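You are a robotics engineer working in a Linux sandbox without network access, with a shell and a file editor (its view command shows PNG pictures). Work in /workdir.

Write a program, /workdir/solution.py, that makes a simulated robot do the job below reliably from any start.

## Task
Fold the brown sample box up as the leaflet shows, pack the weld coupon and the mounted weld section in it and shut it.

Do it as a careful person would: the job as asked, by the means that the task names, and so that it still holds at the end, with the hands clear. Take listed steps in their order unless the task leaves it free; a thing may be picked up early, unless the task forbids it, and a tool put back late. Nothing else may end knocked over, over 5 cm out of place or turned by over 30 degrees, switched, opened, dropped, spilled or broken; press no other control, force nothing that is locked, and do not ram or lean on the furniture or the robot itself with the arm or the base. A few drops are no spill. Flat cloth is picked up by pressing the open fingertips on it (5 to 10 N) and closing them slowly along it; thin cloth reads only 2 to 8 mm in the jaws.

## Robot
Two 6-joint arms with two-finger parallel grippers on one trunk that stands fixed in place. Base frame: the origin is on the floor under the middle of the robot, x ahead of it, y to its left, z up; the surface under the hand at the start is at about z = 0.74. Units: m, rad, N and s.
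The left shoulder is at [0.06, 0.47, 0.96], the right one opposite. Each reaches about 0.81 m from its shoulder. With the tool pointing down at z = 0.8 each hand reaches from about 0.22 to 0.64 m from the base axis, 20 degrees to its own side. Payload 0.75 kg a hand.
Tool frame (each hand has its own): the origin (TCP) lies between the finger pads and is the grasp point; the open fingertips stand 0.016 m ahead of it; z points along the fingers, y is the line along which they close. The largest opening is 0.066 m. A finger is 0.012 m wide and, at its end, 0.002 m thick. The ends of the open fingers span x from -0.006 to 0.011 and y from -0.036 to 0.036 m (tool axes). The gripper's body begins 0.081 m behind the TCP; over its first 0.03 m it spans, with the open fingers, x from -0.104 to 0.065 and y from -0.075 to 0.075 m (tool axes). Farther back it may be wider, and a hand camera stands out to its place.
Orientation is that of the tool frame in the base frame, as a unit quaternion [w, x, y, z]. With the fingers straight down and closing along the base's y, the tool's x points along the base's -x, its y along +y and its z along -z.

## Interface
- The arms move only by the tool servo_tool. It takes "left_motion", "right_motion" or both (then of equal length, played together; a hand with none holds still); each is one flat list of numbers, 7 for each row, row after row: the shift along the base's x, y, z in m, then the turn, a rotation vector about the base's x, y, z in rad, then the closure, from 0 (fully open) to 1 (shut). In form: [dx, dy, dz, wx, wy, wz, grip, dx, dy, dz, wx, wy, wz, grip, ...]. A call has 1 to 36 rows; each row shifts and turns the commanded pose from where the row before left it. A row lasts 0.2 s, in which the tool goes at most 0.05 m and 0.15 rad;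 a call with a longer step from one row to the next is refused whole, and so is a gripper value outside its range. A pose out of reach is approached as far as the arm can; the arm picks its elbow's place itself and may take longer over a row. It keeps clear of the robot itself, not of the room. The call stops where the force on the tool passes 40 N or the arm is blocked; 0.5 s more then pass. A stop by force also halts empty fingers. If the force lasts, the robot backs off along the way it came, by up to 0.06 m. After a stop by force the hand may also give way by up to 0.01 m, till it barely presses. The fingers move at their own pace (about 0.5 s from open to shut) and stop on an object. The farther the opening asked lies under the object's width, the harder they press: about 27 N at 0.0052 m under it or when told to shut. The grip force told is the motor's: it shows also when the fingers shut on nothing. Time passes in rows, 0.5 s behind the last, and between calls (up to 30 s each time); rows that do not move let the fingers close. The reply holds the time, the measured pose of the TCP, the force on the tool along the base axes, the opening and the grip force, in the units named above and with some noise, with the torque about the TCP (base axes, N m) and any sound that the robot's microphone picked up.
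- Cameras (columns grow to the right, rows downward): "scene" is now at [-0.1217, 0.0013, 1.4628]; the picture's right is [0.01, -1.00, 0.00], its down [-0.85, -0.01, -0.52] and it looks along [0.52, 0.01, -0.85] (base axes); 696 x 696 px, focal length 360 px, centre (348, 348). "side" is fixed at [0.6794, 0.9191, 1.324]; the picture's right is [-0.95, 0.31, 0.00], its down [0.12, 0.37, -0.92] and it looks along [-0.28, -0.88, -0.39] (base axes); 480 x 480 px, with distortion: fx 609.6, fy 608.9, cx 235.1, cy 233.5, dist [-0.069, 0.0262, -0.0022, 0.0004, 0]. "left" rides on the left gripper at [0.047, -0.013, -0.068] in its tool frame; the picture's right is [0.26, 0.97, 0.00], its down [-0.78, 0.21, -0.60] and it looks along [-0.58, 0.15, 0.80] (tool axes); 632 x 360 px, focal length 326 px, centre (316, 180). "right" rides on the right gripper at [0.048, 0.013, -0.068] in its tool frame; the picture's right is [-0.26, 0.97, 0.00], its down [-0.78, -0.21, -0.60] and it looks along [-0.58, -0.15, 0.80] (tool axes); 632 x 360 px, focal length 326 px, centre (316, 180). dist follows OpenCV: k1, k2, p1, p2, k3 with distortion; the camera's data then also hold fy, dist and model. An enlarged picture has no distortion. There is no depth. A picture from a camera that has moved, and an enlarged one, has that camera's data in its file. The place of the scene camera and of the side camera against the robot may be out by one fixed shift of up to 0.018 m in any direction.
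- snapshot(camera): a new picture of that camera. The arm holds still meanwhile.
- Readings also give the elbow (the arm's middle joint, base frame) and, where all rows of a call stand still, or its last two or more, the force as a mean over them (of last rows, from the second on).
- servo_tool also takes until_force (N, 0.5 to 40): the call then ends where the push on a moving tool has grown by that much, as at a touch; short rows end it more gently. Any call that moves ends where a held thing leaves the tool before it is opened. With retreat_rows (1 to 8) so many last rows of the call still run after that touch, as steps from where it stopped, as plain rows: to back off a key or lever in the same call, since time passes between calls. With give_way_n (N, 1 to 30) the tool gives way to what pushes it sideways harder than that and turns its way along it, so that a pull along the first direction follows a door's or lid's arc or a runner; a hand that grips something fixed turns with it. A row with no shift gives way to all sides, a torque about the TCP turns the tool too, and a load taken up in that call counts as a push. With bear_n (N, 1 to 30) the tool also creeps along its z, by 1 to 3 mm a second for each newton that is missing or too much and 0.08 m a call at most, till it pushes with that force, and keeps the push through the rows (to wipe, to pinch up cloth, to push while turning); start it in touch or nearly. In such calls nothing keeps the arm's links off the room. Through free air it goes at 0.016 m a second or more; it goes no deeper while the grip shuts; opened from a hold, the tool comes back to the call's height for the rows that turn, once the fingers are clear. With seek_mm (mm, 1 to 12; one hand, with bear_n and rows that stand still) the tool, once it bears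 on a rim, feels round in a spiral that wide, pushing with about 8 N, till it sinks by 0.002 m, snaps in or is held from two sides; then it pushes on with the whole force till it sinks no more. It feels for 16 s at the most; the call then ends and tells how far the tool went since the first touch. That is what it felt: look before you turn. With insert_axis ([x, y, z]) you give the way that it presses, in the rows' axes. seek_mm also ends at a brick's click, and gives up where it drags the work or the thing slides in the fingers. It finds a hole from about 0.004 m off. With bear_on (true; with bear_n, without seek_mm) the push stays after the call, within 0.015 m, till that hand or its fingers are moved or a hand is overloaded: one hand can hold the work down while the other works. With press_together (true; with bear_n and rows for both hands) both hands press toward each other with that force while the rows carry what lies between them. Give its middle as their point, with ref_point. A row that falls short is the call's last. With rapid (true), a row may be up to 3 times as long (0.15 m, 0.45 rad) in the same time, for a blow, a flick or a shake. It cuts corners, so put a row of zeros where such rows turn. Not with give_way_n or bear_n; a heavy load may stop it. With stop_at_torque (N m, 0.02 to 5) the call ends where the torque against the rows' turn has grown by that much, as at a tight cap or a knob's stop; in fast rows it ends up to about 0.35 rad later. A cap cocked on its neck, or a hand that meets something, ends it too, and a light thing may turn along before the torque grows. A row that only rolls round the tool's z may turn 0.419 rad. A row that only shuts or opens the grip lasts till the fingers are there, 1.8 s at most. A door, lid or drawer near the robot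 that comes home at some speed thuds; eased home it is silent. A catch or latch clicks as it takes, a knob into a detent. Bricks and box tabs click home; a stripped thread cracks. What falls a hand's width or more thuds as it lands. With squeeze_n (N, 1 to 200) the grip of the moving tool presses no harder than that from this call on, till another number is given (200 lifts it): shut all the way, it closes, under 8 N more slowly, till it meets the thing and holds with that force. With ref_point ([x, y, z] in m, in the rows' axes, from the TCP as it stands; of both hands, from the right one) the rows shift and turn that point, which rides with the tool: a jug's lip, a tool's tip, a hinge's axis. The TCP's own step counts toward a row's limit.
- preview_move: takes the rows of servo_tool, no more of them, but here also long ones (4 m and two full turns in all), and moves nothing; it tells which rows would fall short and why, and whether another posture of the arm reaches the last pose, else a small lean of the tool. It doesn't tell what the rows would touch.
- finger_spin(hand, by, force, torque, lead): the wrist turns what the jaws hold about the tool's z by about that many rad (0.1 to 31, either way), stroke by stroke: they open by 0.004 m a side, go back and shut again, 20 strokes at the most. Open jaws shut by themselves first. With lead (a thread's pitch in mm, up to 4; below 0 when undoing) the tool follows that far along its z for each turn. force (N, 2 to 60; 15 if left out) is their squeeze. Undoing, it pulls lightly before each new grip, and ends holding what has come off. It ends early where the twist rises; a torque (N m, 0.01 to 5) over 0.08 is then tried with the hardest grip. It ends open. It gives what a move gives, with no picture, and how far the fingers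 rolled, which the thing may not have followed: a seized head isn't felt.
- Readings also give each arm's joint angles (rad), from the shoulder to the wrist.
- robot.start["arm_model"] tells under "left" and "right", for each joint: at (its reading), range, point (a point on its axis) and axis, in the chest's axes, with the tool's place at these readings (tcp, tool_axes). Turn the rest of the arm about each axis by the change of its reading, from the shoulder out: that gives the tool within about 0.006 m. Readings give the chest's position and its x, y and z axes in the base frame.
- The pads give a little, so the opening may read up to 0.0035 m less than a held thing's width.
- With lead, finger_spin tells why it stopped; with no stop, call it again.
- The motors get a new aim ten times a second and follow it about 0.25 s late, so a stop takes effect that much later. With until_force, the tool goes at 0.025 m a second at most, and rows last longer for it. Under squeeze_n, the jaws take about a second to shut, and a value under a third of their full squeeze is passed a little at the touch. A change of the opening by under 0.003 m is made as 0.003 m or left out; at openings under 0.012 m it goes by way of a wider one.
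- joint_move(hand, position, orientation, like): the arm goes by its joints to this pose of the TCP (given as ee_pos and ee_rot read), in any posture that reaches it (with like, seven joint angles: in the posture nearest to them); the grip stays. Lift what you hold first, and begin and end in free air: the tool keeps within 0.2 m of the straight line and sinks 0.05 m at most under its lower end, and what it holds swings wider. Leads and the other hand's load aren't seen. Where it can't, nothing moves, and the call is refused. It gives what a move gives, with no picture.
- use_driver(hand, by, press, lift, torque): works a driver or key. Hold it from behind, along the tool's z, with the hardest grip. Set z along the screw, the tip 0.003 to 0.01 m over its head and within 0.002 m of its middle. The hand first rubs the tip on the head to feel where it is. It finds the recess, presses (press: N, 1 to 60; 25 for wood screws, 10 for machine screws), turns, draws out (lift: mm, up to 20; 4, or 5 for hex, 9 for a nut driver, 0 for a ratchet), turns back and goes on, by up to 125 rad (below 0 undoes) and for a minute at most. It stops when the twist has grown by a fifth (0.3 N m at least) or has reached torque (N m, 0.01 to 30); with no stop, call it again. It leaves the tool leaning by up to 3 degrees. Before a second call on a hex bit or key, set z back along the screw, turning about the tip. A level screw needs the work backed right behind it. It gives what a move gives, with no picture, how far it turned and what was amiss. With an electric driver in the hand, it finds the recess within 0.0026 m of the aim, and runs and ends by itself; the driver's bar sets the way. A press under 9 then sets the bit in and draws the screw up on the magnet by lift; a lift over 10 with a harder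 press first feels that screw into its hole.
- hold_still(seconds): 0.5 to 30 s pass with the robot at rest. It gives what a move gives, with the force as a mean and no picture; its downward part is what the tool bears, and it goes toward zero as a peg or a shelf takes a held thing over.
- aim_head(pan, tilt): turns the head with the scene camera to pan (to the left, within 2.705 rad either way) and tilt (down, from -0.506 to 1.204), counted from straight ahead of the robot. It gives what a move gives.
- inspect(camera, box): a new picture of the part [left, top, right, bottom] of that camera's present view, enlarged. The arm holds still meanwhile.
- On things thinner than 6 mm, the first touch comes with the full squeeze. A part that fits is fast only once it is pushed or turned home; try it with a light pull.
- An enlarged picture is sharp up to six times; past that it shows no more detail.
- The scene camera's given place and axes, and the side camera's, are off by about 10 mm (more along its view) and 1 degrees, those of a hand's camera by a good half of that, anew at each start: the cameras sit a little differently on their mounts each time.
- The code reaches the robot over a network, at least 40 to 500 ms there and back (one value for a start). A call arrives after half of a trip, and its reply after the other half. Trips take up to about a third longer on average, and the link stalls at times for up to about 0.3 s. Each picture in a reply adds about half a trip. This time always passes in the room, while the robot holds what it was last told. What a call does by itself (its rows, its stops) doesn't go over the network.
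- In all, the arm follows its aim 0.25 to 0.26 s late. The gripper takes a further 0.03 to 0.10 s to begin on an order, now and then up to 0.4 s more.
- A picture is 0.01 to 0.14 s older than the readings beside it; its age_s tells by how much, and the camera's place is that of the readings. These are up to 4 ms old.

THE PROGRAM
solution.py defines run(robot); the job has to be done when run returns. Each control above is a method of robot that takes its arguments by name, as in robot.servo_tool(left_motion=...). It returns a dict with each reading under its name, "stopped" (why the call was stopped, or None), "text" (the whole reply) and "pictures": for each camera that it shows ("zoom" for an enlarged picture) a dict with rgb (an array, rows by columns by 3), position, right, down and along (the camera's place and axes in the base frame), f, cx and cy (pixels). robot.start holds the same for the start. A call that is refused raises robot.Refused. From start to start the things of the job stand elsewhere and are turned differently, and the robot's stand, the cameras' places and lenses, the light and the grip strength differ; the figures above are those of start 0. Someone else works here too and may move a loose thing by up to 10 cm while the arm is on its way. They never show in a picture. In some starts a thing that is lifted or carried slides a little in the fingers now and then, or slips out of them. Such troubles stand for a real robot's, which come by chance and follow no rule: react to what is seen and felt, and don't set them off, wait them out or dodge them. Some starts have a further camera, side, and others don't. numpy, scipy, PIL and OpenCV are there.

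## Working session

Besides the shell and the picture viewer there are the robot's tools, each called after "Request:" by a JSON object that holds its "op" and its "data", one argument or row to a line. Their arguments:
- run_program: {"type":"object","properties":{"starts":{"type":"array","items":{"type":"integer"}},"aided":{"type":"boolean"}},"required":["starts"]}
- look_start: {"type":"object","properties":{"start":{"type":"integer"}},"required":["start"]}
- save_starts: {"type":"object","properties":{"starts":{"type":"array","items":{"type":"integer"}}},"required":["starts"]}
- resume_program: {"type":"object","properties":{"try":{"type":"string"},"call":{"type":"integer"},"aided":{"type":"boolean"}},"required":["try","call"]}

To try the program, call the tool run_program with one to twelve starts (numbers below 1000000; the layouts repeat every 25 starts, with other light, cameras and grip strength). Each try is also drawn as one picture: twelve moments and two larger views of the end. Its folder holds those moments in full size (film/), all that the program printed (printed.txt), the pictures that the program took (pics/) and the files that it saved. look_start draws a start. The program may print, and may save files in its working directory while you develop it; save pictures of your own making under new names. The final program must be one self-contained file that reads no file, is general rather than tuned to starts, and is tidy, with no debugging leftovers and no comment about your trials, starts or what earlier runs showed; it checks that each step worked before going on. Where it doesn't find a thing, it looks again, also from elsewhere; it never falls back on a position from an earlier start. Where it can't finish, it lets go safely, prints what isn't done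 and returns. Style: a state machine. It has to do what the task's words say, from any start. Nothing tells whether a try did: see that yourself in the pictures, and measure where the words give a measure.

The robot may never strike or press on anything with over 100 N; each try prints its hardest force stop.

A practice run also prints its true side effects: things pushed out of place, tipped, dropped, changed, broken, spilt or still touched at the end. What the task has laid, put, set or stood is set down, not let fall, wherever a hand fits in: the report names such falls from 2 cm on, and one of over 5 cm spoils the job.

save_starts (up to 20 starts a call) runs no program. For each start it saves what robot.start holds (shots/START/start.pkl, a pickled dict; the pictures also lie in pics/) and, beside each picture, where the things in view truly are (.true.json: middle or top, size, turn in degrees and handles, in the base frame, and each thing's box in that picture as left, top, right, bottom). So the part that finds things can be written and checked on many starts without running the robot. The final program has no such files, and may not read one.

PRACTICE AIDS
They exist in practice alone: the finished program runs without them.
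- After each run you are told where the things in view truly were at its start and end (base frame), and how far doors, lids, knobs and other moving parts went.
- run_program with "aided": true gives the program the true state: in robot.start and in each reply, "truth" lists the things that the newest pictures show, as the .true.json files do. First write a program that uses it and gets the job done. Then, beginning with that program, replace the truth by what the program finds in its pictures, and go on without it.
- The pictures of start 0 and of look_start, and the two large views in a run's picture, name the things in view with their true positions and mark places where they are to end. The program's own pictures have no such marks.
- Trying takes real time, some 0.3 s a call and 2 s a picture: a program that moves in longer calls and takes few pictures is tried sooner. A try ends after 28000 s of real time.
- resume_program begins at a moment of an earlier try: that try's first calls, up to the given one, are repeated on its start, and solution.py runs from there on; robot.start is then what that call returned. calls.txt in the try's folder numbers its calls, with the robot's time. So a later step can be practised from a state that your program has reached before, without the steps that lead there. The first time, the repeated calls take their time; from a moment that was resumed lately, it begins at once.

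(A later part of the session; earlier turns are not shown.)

```bash
cd /workdir/dev; cat j_main.py
```

```text
# ---------------------------------------------------------------- the state machine

def folding(box, name, top, hold=8):
    if box.angles[name] >= 50:
        return Crimp(box, name, top + 3, hold)
    return FoldOver(box, name, top, hold) if box.angles["lid"] >= 16 or PANELS[name].parent == "lid" else RaiseLid(box)


def both(part, least, job, *arguments):
    return [(f"{side} {part}", least, job, (f"{side} {part}", *arguments)) for side in ("right", "left")]


# The leaflet's folds. Those of a stage may come in any order: the crease, the least angle that will do, the job and its arguments.
STAGES = (both("side", 81, folding, 152),
          both("front ear", 72, FoldEar, 160),
          [("front wall", 28, folding, ("front wall", 88, 3))],
          [("inner wall", 76, RollFront, ())],
          both("back ear", 72, FoldEar, 160),
          [*both("wing", 87, folding, 157), ("flap", 48, folding, ("flap", 120, 4))],
          [("back wall", 13, CreaseBack, ())])
HEAD_AIMS = ((0.0, 0.95), (-0.25, 0.85), (0.25, 1.05))
EASY, HARD, TRIES, DOUBT = 2.0, 3.0, 8, 15


class Stuck(Exception):
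    """The job cannot be finished."""


class Packer:
    """Each state is a method that returns the next one."""

    def __init__(self, robot):
        self.hands = Hands(robot)
        self.eyes, self.tries = Eyes(self.hands), Counter()
        self.fixtures, self.box, self.place, self.items, self.folded = Room(), Box(), None, {}, set()
        self.job, self.plan, self.goal, self.barred, self.calibrated = None, None, None, [], False

    def run(self):
        state = self.survey
        while state:
            try:
                state = state()
            except (Trouble, self.hands.robot.Refused, ValueError, QhullError, cv2.error) as trouble:
                print(f"{state.__name__}: {trouble}")
                state = self.recover
            except Stuck as reason:
                print(f"cannot go on: {reason}")
                state = self.give_up

    def count(self, what, most=TRIES):
        self.tries[what] += 1
        if self.tries[what] > most:
            raise Stuck(f"'{what}' has been tried {most} times")

    @property
    def loose(self):
        return [item for item in self.items.values() if item.base == TABLE]

    @property
    def room(self):
        return Room(self.fixtures.edges, self.fixtures.things[1:] + [item.solid for item in self.loose])

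    @property
    def missing(self):
        return [name for name in SIZES if name not in self.items]

    @property
    def unpacked(self):
        return [name for name in SIZES if name in self.missing or not self.items[name].stowed(self.place)]

    def open_stages(self):
        """The folds that are still to be made. One that was good before has to have opened beyond doubt."""
        stages = [[(name, job, arguments) for name, least, job, arguments in stage
                   if self.box.angles[name] < least - DOUBT * (name in self.folded) or name == "inner wall"]
                  for stage in STAGES[4 * self.box.rolled:]]
        self.folded = set(CREASES) - {name for stage in stages for name, *_ in stage}
        return [] if self.box.shut else [stage for stage in stages if stage]

    def open_jobs(self):
        """The jobs that may come next."""
        for stage in self.open_stages():
            return [job(self.box, *arguments) for _, job, arguments in stage]
        astray = [self.items[name] for name in self.unpacked if name in self.items]
        return ([Nudge(self.loaded(set(SIZES) - {item.name}), item.name, self.place.of(item.place)) for item in astray if item.base > TABLE]
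                or [packing(self.box, item, self.loose) for item in astray] or [Shut(self.box) for _ in range(not self.missing)])

    def loaded(self, names):
        inside = [item for name, item in self.items.items() if name in names and item.base > TABLE]
        return Box(self.box.angles, [self.place.local(item.solid.points) for item in inside])

    def search(self, jobs, room, limit):
        """The best place to which the box can be slid for one of these jobs: its cost, the way there and the job."""
        routes, best = Routes(room, self.box, self.place, self.barred), (np.inf, None, None)
        for bound in np.unique(np.minimum(limit, (2.4, 3.4, 5, WORST))):
            for job in jobs:
                cost, goal = job.best_place(room, routes.places(), min(bound, best[0]))
                if goal:
                    best = (cost, routes.way_to(goal), job)
            if best[1]:
                break
        return best

    def survey(self):
        self.count("find the blank")
        self.hands.home()
        self.eyes.aim(*HEAD_AIMS[(self.tries["find the blank"] - 1) % len(HEAD_AIMS)])
        self.place, self.fixtures = self.eyes.survey()
        return self.calibrate

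    def calibrate(self):
        self.place = self.eyes.calibrate(self.fixtures)
        self.fixtures, self.calibrated = self.eyes.map_room(self.place), True
        return self.look

    def look(self):
        job, old = self.job, self.place
        self.box, self.place = self.eyes.find_box(self.box, job.outcome if job else self.box, job.way if job else [old], self.fixtures)
        carried = {name: Item(name, self.place.then(old.of(item.place)), item.base) for name, item in self.items.items() if item.base > TABLE}
        self.job, self.items = None, self.eyes.find_items(self.box, self.place, self.fixtures, {**self.items, **carried})
        self.box = self.loaded(SIZES)
        if self.missing and self.tries["find the items"] < 2:
            return self.seek
        return self.move if self.goal and self.place.apart(self.goal) > 0.03 else self.choose

    def seek(self):
        self.count("find the items")
        self.hands.work_at(self.place, self.box, self.room)
        self.items.update(self.eyes.seek_items(self.missing, self.place, self.fixtures))
        return self.look

    def choose(self):
        if self.box.shut:
            return self.finish
        jobs, room, self.goal = self.open_jobs(), self.room, None
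        if not jobs:
            return self.seek
        self.job, self.plan = min(((job, job.plan(room, self.place)) for job in jobs), key=lambda pair: pair[1].cost)
        here = self.plan.cost - 0.5 * self.tries["new place"]
        if here > EASY and self.tries["new place"] < 8:
            cost, way, _ = self.search(jobs, room, min(here, WORST))
            cost = np.inf if self.barred else min(cost, here)
            if cost > HARD and self.loose:
                _, freed, job = self.search(jobs, self.fixtures, min(cost - 1, WORST))
                if freed and (self.plan_parking(freed, job) or self.plan_parking(freed[:len(freed) // 2 + 1], job)):
                    return self.work
            if way:
                self.tries["new place"] += 1
                self.job, self.goal, self.tries["slide"] = None, way[-1], 0
                return self.move
        if not self.plan.hand:
            raise Stuck(f"the hands cannot reach the box for '{self.job.name}'")
        self.count(self.job.name)
        self.tries["new place"], self.barred = 0, []
        return self.work

    def plan_parking(self, way, job):
        """Plans to set aside the item that is most in the way of this move and this job."""
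        swept = thinned(np.vstack([way[-1].world(job.sweep), *(place.world(self.box.cloud()) for place in way)]) * [1, 1, 0], 0.02)

        def distance(point):
            return np.linalg.norm(swept[:, :2] - point[:2], axis=1).min()

        bare = self.eyes.bare_table(np.array(list(product(np.arange(0.3, 0.7, 0.03), np.arange(-0.48, 0.5, 0.03)))))
        for item in sorted(self.loose, key=lambda item: distance(item.place.p)):
            room, spots = self.room.without(item.solid), []
            for x, y in bare:
                at = np.array([[x, y, TABLE + 0.01]])
                if room.inside(at) > 0.055 and room.gap(at) > 0.075 and distance(at[0]) > max(0.05, distance(item.place.p) + 0.03):
                    spots.append((np.linalg.norm(at[0, :2] - item.place.p[:2]) + 8 * max(0, 0.22 - distance(at[0])), x, y))
            targets = [(self.place.of(Place(x, y, item.place.yaw + rad(swing))), cost + abs(swing) / 200)
                       for cost, x, y in sorted(spots)[:40] for swing in (0, 45, -45)]
            if targets and self.tries["park " + item.name] < 4:
                parking = Transfer(self.box, item, self.loose, targets, TABLE)
                plan = parking.plan(self.room, self.place)
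                if plan.hand:
                    self.tries["park " + item.name] += 1
                    self.job, self.plan = parking, plan
                    return True
        return False

    def move(self):
        self.tries["slide"] += 1
        way = Routes(self.room, self.box, self.place, self.barred).way_to(self.goal)
        job, self.plan = sliding(self.box, self.room, way)
        if not self.plan.hand:
            self.barred += way[1:2]
        if not self.plan.hand or self.tries["slide"] > TRIES:
            return self.choose
        self.job = job
        return self.work

    def work(self):
        hands, job, plan = self.hands, self.job, self.plan
        job.way = job.way or [self.place]
        hands.work_at(self.place, self.box, job.room(self.room))
        hands.hover(plan.strokes)
        if self.tries["things moved"] < 3 and self.eyes.sees_change(self.box, self.place, self.loose, self.fixtures):
            self.tries.update({"things moved": 1, job.name: -1})
            self.job = None
        else:
            self.tries["things moved"] = 0
            try:
                job.perform(hands, plan.hand, plan.worker, plan.holder)
                self.items.update({item.name: item for item in job.moved(self.place, plan)})
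            except Trouble as trouble:
                print(f"{job.name}: {trouble}")
                job.give_up(hands, plan)
            hands.work_at(job.way[-1], job.outcome, job.room(self.room))
        hands.leave(*plan.strokes)
        return self.look

    def recover(self):
        self.count("recover", 12)
        self.hands.free()
        return self.look if self.calibrated else self.survey

    def finish(self):
        self.hands.wait(10)
        self.box, self.place = self.eyes.find_box(self.box, self.box, [self.place], self.fixtures)
        if not self.box.shut:
            return self.look
        if self.loose or self.missing:
            raise Stuck("an item lies outside the shut box")
        print("done: the box is folded, packed and shut")

    def give_up(self):
        with suppress(Trouble, self.hands.robot.Refused):
            self.hands.free()
        undone = [f"fold the {name}" for stage in self.open_stages() for name, *_ in stage] + [f"pack the {name}" for name in self.unpacked]
        print("not done:", ", ".join(undone + ["shut the box"] * (not self.box.shut)))


def run(robot):
    Packer(robot).run()
```

```bash
cd /workdir/dev; cat i_eyes.py; cat x_cmp.py
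```

```text
# ---------------------------------------------------------------- looking

LOOKOUTS = ((0.3, 0.36, 25), (0.42, 0.28, 0), (0.38, 0.08, 0), (0.3, 0.1, 25), (0.28, 0.16, 10))


class Eyes:
    """The cameras, and what has been learnt of their faults."""

    def __init__(self, hands):
        self.hands, self.robot = hands, hands.robot
        self.fault, self.wide, self.colours, self.overview, self.wrists = np.zeros(6), None, None, None, {}

    def aim(self, pan, tilt):
        self.hands.update(self.robot.aim_head(pan=pan, tilt=tilt))
        self.fault, self.wide = np.zeros(6), View(self.robot.snapshot(camera="scene")["pictures"]["scene"])

    def picture(self, points, margin=0.0):
        """An enlarged picture of these points and their surroundings."""
        wide = self.wide.shifted(self.fault)
        uv = wide.project(points)
        half = min(np.ptp(uv, axis=0).max() / 2 + margin * wide.f / 0.9, wide.size.min() / 2 - 1)
        middle = np.clip((uv.min(0) + uv.max(0)) / 2, half, wide.size - half)
        return self.robot.inspect(camera="scene", box=[int(x) for x in (*(middle - half), *(middle + half))])["pictures"]["zoom"]

    def view(self, points, margin=0.0):
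        return hide_robot(View(self.picture(points, margin)).shifted(self.fault), self.hands.arms)

    def sight_blank(self):
        """A sighting of the flat blank, and the estimate (as in `adjust`) that it leads to."""
        plane = Plane(self.view(NEARBY))
        self.colours = Colours([plane])
        places = find_blank(plane, self.colours)
        picture, found = self.picture(places[0].world(Box().cloud()), 0.05), []
        for place in places:
            sighting = Sighting(View(picture))
            sighting.view.hidden = hide_robot(View(picture).shifted(self.fault), self.hands.arms).hidden
            x = np.r_[place.p[:2], place.yaw, self.fault, np.zeros(34)]
            sighting.measure(x, True)
            found.append((sighting, x))
        sighting, x = max(found, key=lambda pair: pair[0].fits)
        if sighting.fits < 0.7:
            raise Trouble("the flat blank is not to be seen")
        return sighting, adjust([sighting], x)

    def survey(self):
        """The blank's place and the room, as well as the scene camera alone can tell them."""
        x = self.sight_blank()[1]
        self.fault = x[3:9]
        return Place(*x[:3]), self.map_room(Place(*x[:3]))

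    def map_room(self, place):
        view = self.view(NEARBY)
        score, leaflet = find_leaflet(Plane(view), self.colours)
        things = [leaflet.world(LEAFLET)] if score > 0.15 else []
        for corners in things:
            cover(view.hidden, view, corners)
        return Room(find_table(Plane(view), self.colours, place), [Solid(corners, 1) for corners in things])

    def tour(self, hand, place, room):
        """Sightings of the blank by one hand's camera."""
        arm, shots = self.hands.arms[hand], []
        for joints in viewpoints(hand, place, room):
            self.hands.travel({hand: (joints, 0.0)})
            self.hands.wait(0.5)
            shots.append((self.robot.snapshot(camera=hand)["pictures"][hand], arm.reading))
        self.hands.home(hand)
        mask = finger_mask([picture for picture, _ in shots])
        mount = fit_mount(View(shots[0][0]), shots[0][1], mask)
        sightings = [Sighting(View(picture), hand, reading, mount) for picture, reading in shots]
        fingers = np.float32(cv2.dilate(mask[::2, ::2], np.ones((9, 9))))
        for sighting in sightings:
            sighting.view.hidden = fingers
        self.wrists[hand] = mount, fingers, Colours([Plane(sighting.view) for sighting in sightings])
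        return sightings

    def calibrate(self, room):
        """Finds the faults of the scene camera and of both arms from many views of the blank; returns the blank's place."""
        first, x = self.sight_blank()
        self.hands.work_at(Place(*x[:3]), Box(), room)
        sightings = [first, *(sighting for hand in HANDS for sighting in self.tour(hand, Place(*x[:3]), room))]
        if Place(*self.sight_blank()[1][:3]).apart(Place(*x[:3])) > 0.005:
            raise Trouble("the blank has been moved")
        for rough in (True, False):
            for sighting in sightings[1:]:
                sighting.measure(x, rough)
            x = adjust(sightings, x)
        agreed = Counter(s.hand for s in sightings if s.fits > 0.6 and np.linalg.norm(s.misses(x)) < 8)
        if min(agreed[hand] for hand in HANDS) < 4:
            raise Trouble("the cameras do not agree about the blank")
        self.fault = x[3:9]
        for hand, arm in self.hands.arms.items():
            arm.calibrate(faults_of(hand, x))
        return Place(*x[:3])

    def find_box(self, before, after, way, room):
        """The box's shape and place after a job that was to bring it from one shape to the other, and along this way."""
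        self.overview = self.view(NEARBY)
        wide, (shapes, changed) = Fit(self.overview, self.colours, room), hypotheses(before, after)
        any_turn = [Place(*way[-1].p[:2], yaw) for yaw in rad(np.arange(0, 360, 5))]
        for guesses, changing in ((guesses_along(way), changed), (any_turn, CREASES)):
            starts = [(box, wide.search(box, guesses)) for box in shapes]
            close = Fit(self.view(np.vstack([place.world(box.cloud()) for box, place in starts]), 0.04), self.colours, room)
            box, place = close.best(starts, changing)
            if close.agreement(box, place) > 0.72:
                return box, place
        raise Trouble("the box is not to be made out")

    def spot(self, name, view, colours, place, room, known=None, closer=None):
        """The item, if this view shows it. Unless it lies where it is known to, it is looked at more closely."""
        view = copy(view)
        for _ in range(3):
            score, at = find_item(name, view, colours, room)
            if score < 0.15:
                break
            rough = Item(name, at, TABLE + CARD * all(abs(place.local(at.p)) < 0.085))
            if known and known.measured and cdist(rough.corners, known.corners).min(1).max() < 0.009:
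                return known
            score, at = find_item(name, closer(rough.corners, 0.06) if closer else view, colours, room, rough)
            if score > (0.35 if rough.round else 0.52):
                return Item(name, at, rough.base, True)
            view.hidden = cover(view.hidden.copy(), view, rough.corners)
        return None

    def find_items(self, box, place, room, known):
        """The items that the last overview shows, and those that it neither shows nor misses at their known places."""
        items = {name: item for name, item in known.items() if not vacant(item, self.overview, self.colours, box.at(place))}
        for name in () if box.shut and len(items) == len(SIZES) else SIZES:
            items[name] = self.spot(name, self.overview, self.colours, place, room, items.get(name), self.view) or items.get(name)
        return {name: item for name, item in items.items() if item}

    def seek_items(self, names, place, room):
        """Looks for items with the hands' cameras, from several places above the table."""
        items = {}
        for hand, (x, y, lean) in product(HANDS, LOOKOUTS):
            arm, (mount, fingers, colours) = self.hands.arms[hand], self.wrists[hand]
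            R = turn(1, rad(lean)) @ frame(-UP, np.array([0.0, 1.0, 0.0]))
            joints = inverse(hand, np.array([x, y * np.sign(SHOULDER[hand][1]), TABLE + 0.27]), R)
            if len(items) < len(names) and self.hands.clearance(hand, [joints], 0.0) > 0.04:
                self.hands.travel({hand: (joints, 0.0)})
                self.hands.wait(0.5)
                view = View(self.robot.snapshot(camera=hand)["pictures"][hand])
                view.p, view.R, view.hidden = arm.p + arm.R @ mount[0], arm.R @ mount[1], fingers
                found = (self.spot(name, view, colours, place, room) for name in names if name not in items)
                items.update({item.name: item for item in found if item})
            if (x, y, lean) == LOOKOUTS[-1]:
                self.hands.home(hand)
        return items

    def bare_table(self, spots):
        """Those of these spots round which the last overview shows nothing but table."""
        around = spots[:, None] + ring(0.02, 0.05)
        uv = self.overview.project(np.dstack([around, np.full(around.shape[:2], TABLE)]))
        return spots[sample(np.float32(self.colours.on_table(self.overview)) * (1 - self.overview.hidden), uv).mean(1) > 0.92]

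    def sees_change(self, box, place, items, room):
        """Whether the box or one of these items is no longer where it was."""
        view = self.view(NEARBY)
        return (any(vacant(item, view, self.colours, box.at(place)) for item in items)
                or Fit(view, self.colours, room).strayed(box, place))

_fb,_fi,_sc,_sk=Eyes.find_box,Eyes.find_items,Eyes.sees_change,Eyes.seek_items
def _gauge(s): return getattr(s,'gauge',None) if s.robot.T else None
def find_box(s,before,after,way,room):
    r=s.robot; n=r.n
    try: b,P=_fb(s,before,after,way,room)
    finally: keep('box',n=r.n,wide=n+1,before=before.angles,after=after.angles,way=[tup(p) for p in way],T=dict(r.T))
    txt=' '.join(f'{SHORT[k]}={b.angles[k]:.0f}' for k in CREASES if abs(b.angles[k]-before.angles[k])>2.5)
    if _gauge(s):
        d=s.gauge.then(r.place()).of(P); A=r.angles()
        txt+=f' | err({d.p[0]*1000:.0f},{d.p[1]*1000:.0f},{deg(wrap(d.yaw)):.1f}) '+' '.join(f'{SHORT[k]}:{b.angles[k]:.0f}/{A[k]:.0f}' for k in A if abs(b.angles[k]-A[k])>4 and not held(b,k))
    print('  look',r.n,pl(P),'AGAIN'*(r.n-n>2),txt)
    keep('fit',n=r.n,angles=b.angles,place=tup(P))
    return b,P
def _show(s,items,known):
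    r=s.robot
    for n,i in items.items():
        if i is not known.get(n):
            e=''
            if _gauge(s) and n in r.T:
                t=r.T[n]; d=s.gauge.then(Place(*t['centre'][:2],rad(t['yaw']))).of(i.place); e=f"err {np.hypot(*d.p[:2])*1000:.0f}mm {deg(wrap(2*d.yaw)/2)*(n==COUPON):.0f}d tilt {t['tilt']}"
            print('  item',r.n,n,pl(i.place),'in'*bool(i.base>TABLE),e)
def find_items(s,box,place,room,known):
    items=_fi(s,box,place,room,known); _show(s,items,known)
    for n in SIZES:
        if n not in items: print('  item MISSING',n)
    return items
def seek_items(s,names,place,room):
    items=_sk(s,names,place,room); print('  seek',names,list(items)); _show(s,items,{}); return items
def sees_change(s,box,place,loose,room):
    moved=_sc(s,box,place,loose,room); r=s.robot; keep('hover',n=r.n,angles=box.angles,place=tup(place),T=dict(r.T))
    if moved: print('  MOVED',r.n)
    return moved
Eyes.find_box,Eyes.find_items,Eyes.sees_change,Eyes.seek_items=find_box,find_items,sees_change,seek_items
```

View /workdir/runs/058_start116/film.png

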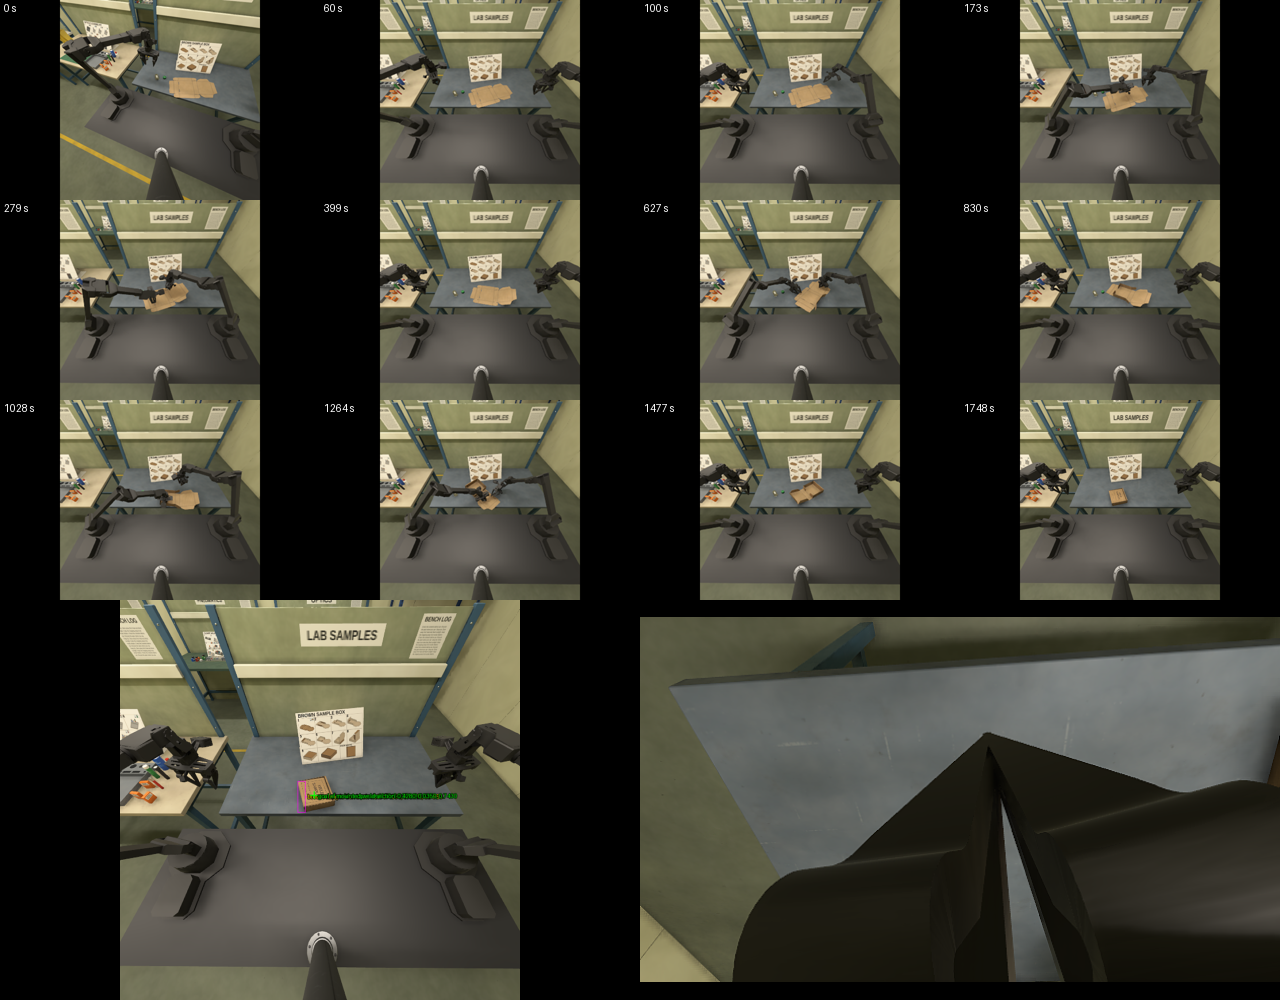

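```bash
cd /workdir/dev; awk '/^447 /{f=1} /^49[0-9] /{f=0} f' ../runs/058_start116/out.txt | cut -c1-220; cat a_geo.py
```

```text
import re
from collections import Counter
from contextlib import suppress
from copy import copy
from functools import cached_property
from itertools import product

import cv2
import numpy as np
from scipy.optimize import least_squares
from scipy.sparse import coo_matrix
from scipy.sparse.csgraph import dijkstra
from scipy.spatial import ConvexHull, QhullError
from scipy.spatial.distance import cdist
from scipy.spatial.transform import Rotation

MM = 1e-3
TABLE = 0.74
UP = np.array([0.0, 0.0, 1.0])
HANDS = ("left", "right")
rad, deg = np.radians, np.degrees


# ---------------------------------------------------------------- geometry

def unit(v):
    v = np.asarray(v, float)
    return v / np.linalg.norm(v, axis=-1, keepdims=True)


def rot(v):
    return Rotation.from_rotvec(np.array(v, float)).as_matrix()


def rotvec(R):
    return Rotation.from_matrix(np.array(R)).as_rotvec()


def turn(axis, angle):
    """Rotation matrices about the x (0), y (1) or z (2) axis, for one angle or many."""
    c, s = np.cos(angle), np.sin(angle)
    i, j = (axis + 1) % 3, (axis + 2) % 3
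    R = np.zeros(np.shape(angle) + (3, 3))
    R[..., axis, axis] = 1
    R[..., i, i], R[..., j, j], R[..., j, i], R[..., i, j] = c, c, s, -s
    return R


def frame(z, y):
    """Tool orientation with the fingers along z, closing as nearly as may be along y."""
    z = unit(z)
    y = unit(y - z * np.sum(y * z, -1, keepdims=True))
    return np.stack([np.cross(y, z), y, z], -1)


def wrap(angle):
    return (angle + np.pi) % (2 * np.pi) - np.pi


def other(hand):
    return HANDS[hand == "left"]


def outline_points(corners, step):
    corners = np.asarray(corners, float)
    return np.vstack([np.linspace(a, b, max(1, int(np.ceil(np.linalg.norm(b - a) / step))), endpoint=False)
                      for a, b in zip(corners, np.roll(corners, -1, 0))])


def thinned(points, cell):
    return points[np.unique((points / cell).round(), axis=0, return_index=True)[1]]


class Solid:
    """A convex body: tells how far points lie outside it, and has points of its own."""

    def __init__(self, corners, step=0.015):
        corners = np.asarray(corners, float)
        hull = ConvexHull(corners)
        self.planes = np.unique(hull.equations.round(5), axis=0)
        edges = {tuple(sorted((t[i], t[i - 1]))) for t in hull.simplices for i in range(3)}
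        self.points = np.unique(np.vstack([outline_points(corners[list(e)], step) for e in edges]).round(5), axis=0)
        self.corners = corners

    @classmethod
    def block(cls, xs, ys, zs, step=0.015):
        return cls([(x * MM, y * MM, z * MM) for x in xs for y in ys for z in zs], step)

    def distance(self, points):
        return (self.planes[:, :3] @ points.T + self.planes[:, 3:]).max(0)

    @cached_property
    def facing(self):
        """Directions in which a hand over the table may be parted from it, and how far it reaches in each."""
        normals = self.planes[self.planes @ [0.42, 0, TABLE + 0.1, 1] > -0.45, :3]
        normals = normals[normals[:, 2] > -0.5]
        between = [a * k + b * (1 - k) for i, a in enumerate(normals) for b in normals[:i] if abs(a @ b) < 0.6 for k in (0.3, 0.7)]
        directions = unit([*normals, *between])
        return directions, (self.corners @ directions.T).max(0)


# ---------------------------------------------------------------- the arms' shape

SHOULDER = {"left": np.array([0.06, 0.47, 0.96]), "right": np.array([0.06, -0.47, 0.96])}
UPPER_ARM, FOREARM, HAND_LENGTH, ELBOW_SET = np.hypot(0.06, 0.3), 0.3, 0.1997, np.arctan2(0.06, 0.3)
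OPENING, TIP = 0.066, np.array([0.0034, 0.0, 0.016])
PLATFORM = Solid.block((-200, 185), (-620, 620), (770, 835), 1)
PALM = [Solid.block((-37, 37), (-75, 75), (-108, -81)), Solid.block((-32, 32), (-28, 28), (-215, -108), 0.025),
        Solid.block((-104, -37), (-25, 25), (-155, -95), 0.025), Solid.block((37, 66), (-28, 28), (-100, -66), 0.025)]
PALM_POINTS = np.vstack([part.points for part in PALM])
PALM_CORNERS = np.vstack([part.corners for part in PALM])
FINGER = {side: Solid([((x + k * half) * MM, side * y * MM, z * MM) for k in (-1, 1)
                       for x, z, half, ys in ((3.4, 16, 5, (0, 2)), (1, -37, 21, (4, 24)), (0, -59, 29, (6, 26)), (0, -81, 29, (6, 26)))
                       for y in ys], 0.006) for side in (-1, 1)}


def fingertip(side, grip):
    """The inner edge of one fingertip (side -1 or 1), or the middle between both (0), in the tool's frame."""
    return TIP + [0, side * OPENING / 2 * (1 - grip), 0]


def finger_points(side, grip):
    return FINGER[side].points + fingertip(side, grip) - TIP


def hand_points(grip):
    return np.vstack([PALM_POINTS, finger_points(-1, grip), finger_points(1, grip)])


def hand_corners(grip):
    return np.vstack([PALM_CORNERS, *(FINGER[side].corners + fingertip(side, grip) - TIP for side in (-1, 1))])


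def finger_gap(side, grip, points):
    return FINGER[side].distance(points - fingertip(side, grip) + TIP).min(initial=1)


def palm_gap(points):
    return min(part.distance(points).min(initial=1) for part in PALM)


def hand_gap(grip, points):
    """How near these points, given in the tool's frame, come to the hand."""
    return min(palm_gap(points), finger_gap(-1, grip, points), finger_gap(1, grip, points))


def forward(hand, q):
    """TCP, orientation, and the six joints' axes and places."""
    waist = turn(2, q[0])
    elbow = SHOULDER[hand] + waist @ turn(1, q[1] + ELBOW_SET)[:, 2] * UPPER_ARM
    fore = waist @ turn(1, q[1] + q[2])
    wrist = elbow + fore[:, 2] * FOREARM
    rolled = fore @ turn(2, q[3])
    R = rolled @ turn(1, q[4]) @ turn(2, q[5])
    axes = np.array([UP, waist[:, 1], waist[:, 1], fore[:, 2], rolled[:, 1], R[:, 2]])
    places = np.array([SHOULDER[hand], SHOULDER[hand], elbow, wrist, wrist, wrist])
    return wrist + R[:, 2] * HAND_LENGTH, R, axes, places


def inverse(hand, p, R):
    """Joint angles for one TCP pose or many; an arm that falls short comes out stretched."""
    w = p - R[..., 2] * HAND_LENGTH - SHOULDER[hand]
    c = np.clip((np.sum(w * w, -1) - UPPER_ARM ** 2 - FOREARM ** 2) / (2 * UPPER_ARM * FOREARM), -1, 1)
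    bend = np.arccos(c)
    waist = np.arctan2(w[..., 1], w[..., 0])
    lean = (np.arctan2(np.hypot(w[..., 0], w[..., 1]), w[..., 2])
            - np.arctan2(FOREARM * np.sin(bend), UPPER_ARM + FOREARM * c))
    M = np.swapaxes(turn(2, waist) @ turn(1, lean + bend), -1, -2) @ R
    return np.stack([waist, lean - ELBOW_SET, bend + ELBOW_SET, np.arctan2(M[..., 1, 2], M[..., 0, 2]),
                     np.arccos(np.clip(M[..., 2, 2], -1, 1)), np.arctan2(M[..., 2, 1], -M[..., 2, 0])], -1)


def jacobian(hand, q, point):
    _, _, axes, places = forward(hand, q)
    return np.vstack([np.cross(axes, point - places).T, axes.T])


def strain(q):
    """Cost of a posture: grows toward a stretched elbow, a straight wrist and the joints' ends."""
    bend, roll, pitch, spin = deg(q[..., 2] - ELBOW_SET), abs(deg(q[..., 3])), deg(q[..., 4]), abs(deg(q[..., 5]))
    cost = 0
    for value, easy, limit in ((deg(q[..., 1]), 58, 66), (bend, 40, 14), (pitch, 26, 8), (pitch, 105, 122),
                               (roll, 120, 166), (spin, 135, 168)):
        x = np.maximum(0, (value - easy) / (limit - easy))
        cost = cost + np.where(x > 1, np.inf, 2 * x ** 2)
    return cost


# ---------------------------------------------------------------- the box's shape

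CARD, FLEX = 0.0028, 7.0


class Panel:
    """One panel of the flat blank, in mm about the floor's middle, with y toward the lid."""

    def __init__(self, parent, out, hinge, corners):
        self.parent, self.out = parent, np.array([*out, 0.0])
        self.axis = np.cross(self.out, UP)
        self.corners = np.array([(x, y, 0.0) for x, y in corners]) * MM
        self.hinge = self.out * hinge * MM
        self.hinge = self.hinge + self.axis * np.mean(self.corners @ self.axis)
        self.length = np.max((self.corners - self.hinge) @ self.out)
        self.width = np.ptp(self.corners @ self.axis)
        self.rim = np.mean((self.corners - self.hinge)[(self.corners - self.hinge) @ self.out > self.length - MM] @ self.axis)
        self.solid = Solid(np.vstack([self.corners + UP * CARD / 2, self.corners - UP * CARD / 2]), 1)
        middle = self.corners.mean(0)
        self.points = np.vstack([outline_points(middle + (self.corners - middle) * k, step)
                                 for k, step in ((1, 0.007), (0.65, 0.014), (0.3, 0.014))])

    def at(self, out, along=0.0, up=0.0):
        return self.hinge + self.out * out + self.axis * along + UP * up


def make_panels():
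    def mirrored(half):
        return half + [(-x, y) for x, y in reversed(half)]

    panels = {
        "floor": Panel(None, (0, 1), 0, mirrored([(91.5, -81.5), (91.5, 81.5)])),
        "front wall": Panel("floor", (0, -1), 81.5, mirrored([(93, -129.6), (93, -81.5)])),
        "wall top": Panel("front wall", (0, -1), 129.6, mirrored([(89, -136.3), (89, -129.6)])),
        "inner wall": Panel("wall top", (0, -1), 136.3, mirrored(
            [(33.5, -181.2), (33.5, -184.4), (69, -184.4), (69, -181.2), (86.4, -181.2), (89, -136.3)])),
        "back wall": Panel("floor", (0, 1), 81.5, mirrored([(91.5, 81.5), (91.5, 129.7)])),
        "lid": Panel("back wall", (0, 1), 129.7, mirrored([(87.5, 129.7), (87.5, 282.6)])),
        "flap": Panel("lid", (0, 1), 282.6, mirrored([(81.9, 282.6), (70.5, 322.5)]))}
    for name, s in (("right", 1), ("left", -1)):
        def add(part, parent, out, hinge, corners):
            panels[f"{name} {part}"] = Panel(parent, out, hinge, [(s * x, y) for x, y in corners][::s])

        add("side", "floor", (s, 0), 91.5, [(91.5, -78.5), (139.8, -78.5), (139.8, 78.5), (91.5, 78.5)])
        add("front ear", f"{name} side", (0, -1), 78.3,
            [(95, -137.3), (128.2, -137.3), (137.8, -117.5), (137.8, -78.3), (95, -78.3)])
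        add("back ear", f"{name} side", (0, 1), 78.3,
            [(95, 78.3), (137.8, 78.3), (137.8, 113.6), (127.7, 133.4), (95, 133.4)])
        add("wing", "lid", (s, 0), 87, [(87, 135.7), (94.7, 137.4), (103.5, 142.7), (111.2, 152.3), (118.8, 164.6),
                                        (126.9, 179.5), (126.9, 260.5), (87, 275.5)])
    return panels


PANELS = make_panels()


class Box:
    """The box's shape with each crease folded by so many degrees, in a frame that stands under the floor's middle."""

    def __init__(self, angles=None, load=(), R=np.eye(3), p=UP * (TABLE + CARD / 2)):
        self.angles = {**{name: 0.0 for name in PANELS if name != "floor"}, **(angles or {})}
        self.load, self.frames = load, {"floor": (R, p)}

    def folded(self, angles):
        return Box({**self.angles, **angles}, self.load, *self.frames["floor"])

    def creased(self, name, top):
        """The box as it springs back after this crease has been folded so far."""
        splayed = {ear: -12 for ear, panel in PANELS.items() if panel.parent == name and "ear" in ear}
        return self.folded({name: 0.63 * (top - 14), **splayed})

    @property
    def rolled(self):
        return bool(self.angles["front wall"] > 80 and self.angles["wall top"] + self.angles["inner wall"] > 165)

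    @property
    def shut(self):
        return bool(self.angles["back wall"] > 80 and self.angles["back wall"] + self.angles["lid"] > 175)

    def rocked(self, angle):
        """The box as it is with the raised lid pressed down by this angle: the crease gives, then the tray rises."""
        give = min(angle, FLEX)
        back, pivot = turn(0, -rad(angle - give)), self.point("lid", PANELS["lid"].hinge)
        R, p = self.frames["floor"]
        return Box({**self.angles, "lid": self.angles["lid"] - give}, self.load, back @ R, pivot + back @ (p - pivot))

    def tipped(self, angle):
        """The box as it is with the back wall flat on the table and the tray turned up by this angle."""
        back, pivot = turn(0, -rad(angle)), self.point("floor", PANELS["back wall"].hinge)
        R, p = self.frames["floor"]
        return Box({**self.angles, "back wall": angle}, self.load, back @ R, pivot + back @ (p - pivot))

    def at(self, place):
        """The box in the base's frame."""
        R, p = self.frames["floor"]
        return Box(self.angles, [place.world(points) for points in self.load], place.R @ R, place.world(p))

    def frame(self, name):
        if name not in self.frames:
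            panel = PANELS[name]
            R, p = self.frame(panel.parent)
            fold = rot(panel.axis * rad(self.angles[name]))
            self.frames[name] = R @ fold, p + R @ (panel.hinge - fold @ panel.hinge)
        return self.frames[name]

    def point(self, name, flat_point):
        R, p = self.frame(name)
        return flat_point @ R.T + p

    def cloud(self, names=PANELS):
        return np.vstack([np.zeros((0, 3)), *(self.point(name, PANELS[name].points) for name in names), *self.load])


def spot(x, y, z=2.8):
    """A place in the box's frame, in mm and with z counted from the table."""
    return np.array([x, y, z]) * MM + UP * TABLE


def flat(x, y, z=1.4):
    """A place on the blank, in mm and with z counted from the middle of the card."""
    return np.array([x, y, z]) * MM


class Place:
    """Where something stands on the table."""

    def __init__(self, x=0.0, y=0.0, yaw=0.0):
        self.p, self.yaw, self.R = np.array([x, y, 0.0]), yaw, turn(2, yaw)

    def world(self, points):
        return points @ self.R.T + self.p

    def local(self, points):
        return (points - self.p) @ self.R

    def of(self, place):
        """The other place as seen from this one."""
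        return Place(*self.local(place.p)[:2], place.yaw - self.yaw)

    def then(self, place):
        """The place that is seen like this from this one."""
        return Place(*self.world(place.p)[:2], self.yaw + place.yaw)

    def apart(self, goal):
        return np.linalg.norm(goal.p - self.p) + 0.15 * abs(wrap(goal.yaw - self.yaw))


SECTION, COUPON = "mounted weld section", "weld coupon"
SIZES = {SECTION: np.array([0.04, 0.04, 0.019]), COUPON: np.array([0.08, 0.042, 0.019])}
STOWAGE_MIDDLE, STOWAGE = np.array([0, 0.007, TABLE]), np.array([0.083, 0.073, 0.05])


class Item:
    """A thing to pack, lying on the table or on the box's floor."""

    def __init__(self, name, place, base=TABLE, measured=False):
        self.name, self.place, self.base, self.round, self.measured = name, place, base, name == SECTION, measured
        angles = rad(np.arange(0, 360, 45))
        rim = np.c_[np.cos(angles), np.sin(angles)] if self.round else np.array([(1, 1), (1, -1), (-1, -1), (-1, 1)])
        self.corners = place.world(np.array([(*(xy * SIZES[name][:2] / 2), base + z) for xy in rim for z in (0, SIZES[name][2])]))

    @cached_property
    def solid(self):
        return Solid(self.corners, 0.008)

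    def stowed(self, place):
        """Whether it lies in the box that stands here, clear of where the flap and the wings come down."""
        return self.base > TABLE and (abs(place.local(self.corners) - STOWAGE_MIDDLE) < STOWAGE).all()
```

```bash
cd /workdir/dev; grep -n "RollFront" ../runs/058_start116/out.txt; awk '/RollFront/{f=1} /FoldEar/{f=0} f' ../runs/058_start116/out.txt | cut -c1-200; cat dbg.py
```

```text
404:  do 447 t=914 cpu=122 RollFront inner wall 0.6 (432,-81,194)  l dir180 tilt14 q[-54 33 94 17 49 102] | r dir-90 tilt30 q[30 45 87 41 47 -13] |
  do 447 t=914 cpu=122 RollFront inner wall 0.6 (432,-81,194)  l dir180 tilt14 q[-54 33 94 17 49 102] | r dir-90 tilt30 q[30 45 87 41 47 -13] |
448 travel l[-2 -175 156] e[-2 2 2] F[2 -5 0] w56 | r[4 48 101] e[4 -2 -2] F[5 1 1]  
450 touch r[5 47 10] e[5 -3 -2] F[2 1 2]  
451 settle r[1 50 10] e[1 0 -2] F[5 1 2]  
452 touch r[0 51 6] e[0 1 0] F[4 1 2]  
453 touch r[0 51 3] e[0 1 0] F[5 2 2]  
454 touch r[-1 50 3] e[-1 0 3] F[6 3 7] box=(429,-80,-166.0,0) 
455 press r[-1 50 2] e[-1 0 -1] F[3 0 22]  
456 press r[-1 50 2] e[-1 0 -1] F[4 1 23]  
457 perform l[0 -176 54] e[0 1 1] F[-1 1 1] w56  
458 perform l[-3 -78 86] e[-3 5 6] F[-1 -2 2] w56 iw=7.1 wt=7.8 fw=89.9 box=(430,-81,-166.0,0) 
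459 perform l[-2 -67 77] e[-2 11 11] F[1 -8 7] w56 iw=12.1 wt=19.5 
460 perform l[0 -67 63] e[0 1 1] F[1 -11 8] w55 iw=11.2 wt=43.3 Rfe=95.3 Lfe=95.5 
461 perform l[0 -58 52] e[0 -1 -6] F[0 -10 7] w55 iw=9.1 wt=80.3 
462 perform l[4 -73 68] e[4 5 2] F[-3 9 -1] w56 iw=3.3 wt=50.6 fw=81.8 Rfe=89.4 Lfe=91.2 
463 perform l[5 -66 62] e[5 2 0] F[1 -7 4] w56 iw=4.3 wt=64.9 fw=85.1 
464 perform l[5 -58 53] e[5 -1 -5] F[1 -10 5] w56 iw=6.9 wt=78.7 fw=90.6 Rfe=91.2 
465 perform l[3 -53 43] e[3 -2 -2] F[4 -8 7] w56 iw=12.4 wt=98.2 Rs=90.1 
466 perform l[2 -36 36] e[2 0 -4] F[3 -8 6] w36 iw=18.5 Rfe=90.2 
467 perform l[4 -39 21] e[4 -2 -7] F[-1 2 5] w34 iw=43.2 Lfe=90.3 
468 perform l[6 -69 3] e[6 2 -3] F[-1 7 13] w29 | r[-2 51 2] e[-2 1 -1] F[0 1 25] iw=58.9 
469 perform l[4 -76 8] e[4 2 2] F[0 5 1] w8 iw=110.0 wt=70.1 Rs=88.3 box=(432,-81,-167.0,0) 
470 perform l[3 -74 8] e[3 4 2] F[-2 10 -2] w13 iw=107.7 wt=68.1 fw=89.5 
471 perform l[1 -76 6] e[1 2 0] F[5 -14 3] w9 iw=101.5 wt=79.0 fw=90.5 box=(433,-81,-167.0,0) 
472 perform l[2 -74 6] e[2 4 0] F[-4 16 -3] w13 iw=102.6 wt=76.3 fw=89.5 box=(432,-80,-167.0,0) 
473 perform l[0 -77 5] e[0 1 -1] F[3 -12 1] w9 iw=99.5 wt=81.0 fw=90.5 box=(433,-80,-168.0,0) heard: click, click
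474 perform l[-2 -79 7] e[-2 -1 1] F[1 -5 1] w60 iw=98.1 fw=89.5 box=(434,-81,-168.0,0) 
475 let_go l[-3 -76 28] e[-1 3 1] F[-2 2 -4] w60 | r[-3 53 20] e[0 0 -2] F[-6 -2 -5] lid=21.4 box=(432,-82,-168.0,0) 
476 leave l[-3 -76 113] e[-1 3 -7] F[-1 3 -2] w60 | r[-3 53 118] e[1 0 -2] F[-1 0 -2]  left hand out of reach, approached as far as the arm can: row 3 (row 3: the arm is stretched; short by 0.011 m an
477 travel l[40 -531 265] e[1 -4 -9] F[-3 2 3] w60 | r[244 290 273] e[2 0 -1] F[-4 0 1]  
478 home l[39 -526 264] e[0 0 -10] F[-1 0 1] w60  
  look 480 (437,-82,192)  fw=81 wt=72 iw=98 Rfe=94 Lfe=96 | err(-0,1,0.0) 
  do 480 t=978 cpu=131 Carry move the box 0.0 (437,-82,192) ->(417,-82,172) r dir180 tilt4 q[50 31 100 -3 45 -50] |
481 travel r[97 40 128] e[3 0 -1] F[4 3 -1] w39  
483 pinch r[97 39 28] e[4 -1 -1] F[-1 -1 1] w39  
484 settle r[98 43 26] e[4 3 -4] F[3 4 1] w39  
485 pinch r[96 42 26] e[3 2 -3] F[1 0 1] box=(429,-83,-168.0,2) 
486 perform r[120 3 30] e[-1 2 -1] F[4 4 0] bw=-1.3 box=(413,-80,173.0,2) 
487 perform r[119 3 31] e[-2 2 -1] F[3 4 2] w40 box=(414,-80,173.0,0) 
488 leave r[91 41 117] e[-2 1 -3] F[0 1 -3] w40  
489 travel r[102 351 275] e[0 -5 1] F[-3 -2 1] w40  
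490 home r[99 356 273] e[-3 0 -1] F[-1 1 1] w40  
  look 492 (418,-80,172)   | err(-1,0,-0.1) 


import builtins, pickle, time
_LOG=open('out.txt','w')
def print(*a): builtins.print(*a,file=_LOG,flush=True)
np.set_printoptions(precision=3,suppress=True,linewidth=200)
TN={'lid flap':'flap','right lid wing':'right wing','left lid wing':'left wing'}
SHORT={'right side':'Rs','left side':'Ls','right front ear':'Rfe','left front ear':'Lfe','right back ear':'Rbe','left back ear':'Lbe','front wall':'fw','wall top':'wt','inner wall':'iw','back wall':'bw','lid':'lid','right wing':'Rw','left wing':'Lw','flap':'fl'}
class Spy:
    """wraps robot: logs calls, keeps the latest truth"""
    def __init__(s,robot):
        s.r=robot; s.start=robot.start; s.Refused=robot.Refused; s.T={}; s.n=0; s.shown={}; s.tag=''; s.quiet=False; s.ref=None; s._sc=None; s.note('start',{},robot.start)
    def note(s,name,k,r):
        for t in r.get('truth',[]): s.T[t['name']]=t
        s.time=r.get('time_s',getattr(s,'time',0) if 'time' in vars(s) else 0)
        d={a:b for a,b in r.items() if a!='pictures'}; d['call']=name; d['tag']=s.tag
        d['pics']={c:{a:b for a,b in p.items() if a!='rgb'} for c,p in r.get('pictures',{}).items()}
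        with open('log.pkl','ab') as f: pickle.dump(d,f)
        s.last=r
    def __getattr__(s,name):
        def call(**k):
            r=getattr(s.r,name)(**k); s.n+=1; s.note(name,k,r); return r
        return call
    def angles(s): return {TN.get(n[17:],n[17:]):t['now'] for n,t in s.T.items() if 'now' in t}
    def place(s):
        b=s.T['brown sample box']; P=Place(*b['centre'][:2],rad(b['yaw'])); A=[[0,0,0]]; B=[b['centre']]
        for k in ('right side','left side','front wall','back wall'):
            t=s.T.get('brown sample box '+k)
            if t and np.linalg.norm((P.world(PANELS[k].hinge)-t['pivot'])[:2])<0.0025: A.append(PANELS[k].hinge); B.append(t['pivot'])
        f=least_squares(lambda x:np.r_[(Place(*x).world(np.array(A))-B)[:,:2].ravel(),0.05*(x[2]-P.yaw)],[*P.p[:2],P.yaw]).x
        return Place(*f)
    def news(s,key='look'):
        b=s.T.get('brown sample box')
        if not b: return ''
        d={SHORT[k]:v for k,v in s.angles().items()}; d['box']=(*np.round(np.array(b['centre'][:2])*1000).astype(int).tolist(),b['yaw'],b['tilt'])
        old=s.shown.setdefault(key,{}); out={k:v for k,v in d.items() if (v!=old.get(k) if k=='box' else abs(v-old.get(k,0))>0.9)}
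        old.update(out); return ' '.join(f'{k}={v}' for k,v in out.items()).replace(', ',',')
def _ints(v): return '['+' '.join(str(int(round(x))) for x in v)+']'
_update=Body.update
def _logged(self,reply,hands=()):
    _update(self,reply,hands); s=self.robot
    if not isinstance(s,Spy): return
    extra=[l for l in reply['text'].split('\n') if not l.startswith(('left_','right_','left joints','right joints','chest','head','time_s','stops so far'))]
    import inspect
    fr=[f.function for f in inspect.stack(0)[2:5] if f.function not in ('move','run','<module>')]
    print(s.n,'/'.join(fr[:1]),' | '.join(f"{h[0]}{_ints((A.tip-UP*TABLE)*1000)} e{_ints(A.error*1000)} F{_ints(A.force@A.work.R)}"+(f' w{A.width*1000:.0f}' if 0.002<A.width<0.064 else '') for h in hands for A in [self.arms[h]]),s.news('step'),' '.join(extra)[:160])
Body.update=_logged
def desc(hand,k,place):
    z=k.R[:,2]; return f"{hand[0]} dir{deg(np.arctan2(z[1],z[0])):.0f} tilt{deg(np.arccos(-z[2])):.0f} q{_ints(deg(inverse(hand,place.world(k.tcps[0]),place.R@k.R)))}"
def pl(P): return f"({P.p[0]*1000:.0f},{P.p[1]*1000:.0f},{deg(P.yaw)%360:.0f})"
import os
if os.environ.get('FAKE'): Hands.meet_edge=lambda s,*a: None
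def keep(what,**k):
    with open('state.pkl','ab') as f: pickle.dump(dict(what=what,**k),f)
def tup(P): return (*P.p[:2],P.yaw)
_work=Packer.work
def work(s):
    j,p,r=s.job,s.plan,s.hands.robot
    print(f"  do {r.n} t={r.time:.0f} cpu={time.process_time():.0f} {type(j).__name__} {j.name} {p.cost:.1f}",pl(s.place),'->'+pl(j.way[-1]) if j.way else '',*[desc(h,k,s.place)+' |' for h,k in p.strokes.items()])
    return _work(s)
Packer.work=work
_cal=Packer.calibrate
def calibrate(s):
    n=_cal(s); r=s.hands.robot
    if r.T: s.eyes.gauge=s.place.then(r.place().of(Place()))
    print('  calibrated',r.n,pl(s.place),pl(r.place()) if r.T else '',np.array(s.fixtures.edges).round(2).tolist(),[t.corners[[0,4],:2].round(2).tolist() for t in s.fixtures.things[1:]])
    keep('cal',n=r.n,fault=s.eyes.fault,faults={h:a.faults for h,a in s.hands.arms.items()},place=tup(s.place),gauge=tup(s.eyes.gauge) if r.T else None,edges=s.fixtures.edges,things=[t.corners for t in s.fixtures.things[1:]],colours=vars(s.eyes.colours))
    return n
Packer.calibrate=calibrate
_rows=Arm.rows
def rows(s,way):
    out=_rows(s,way); H=globals().get('_HANDS')
    if H:
        worst={}
        for _,_,((p,R),_,g) in out:
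            P=hand_points(g)@R.T+p; F=forearm(s.hand,inverse(s.hand,p,R))
            for i,t in enumerate(H.room.things):
                k='platform' if i==0 else 'leaflet' if t.corners[:,2].max()>0.85 else 'item'
                worst[k]=min(worst.get(k,1),t.distance(P).min(),t.distance(F).min()-0.035)
            o=H.arms[other(s.hand)]
        bad={k:round(v*1000) for k,v in worst.items() if v<0.004}
        if bad:
            import inspect; print('  NEAR',s.hand,bad,[f.function for f in inspect.stack(0)[2:5]])
    return out
Arm.rows=rows
_wa=Hands.work_at
def work_at(s,*a):
    global _HANDS; _HANDS=s; _wa(s,*a)
Hands.work_at=work_at
def run(robot):
    Packer(Spy(robot)).run()
```

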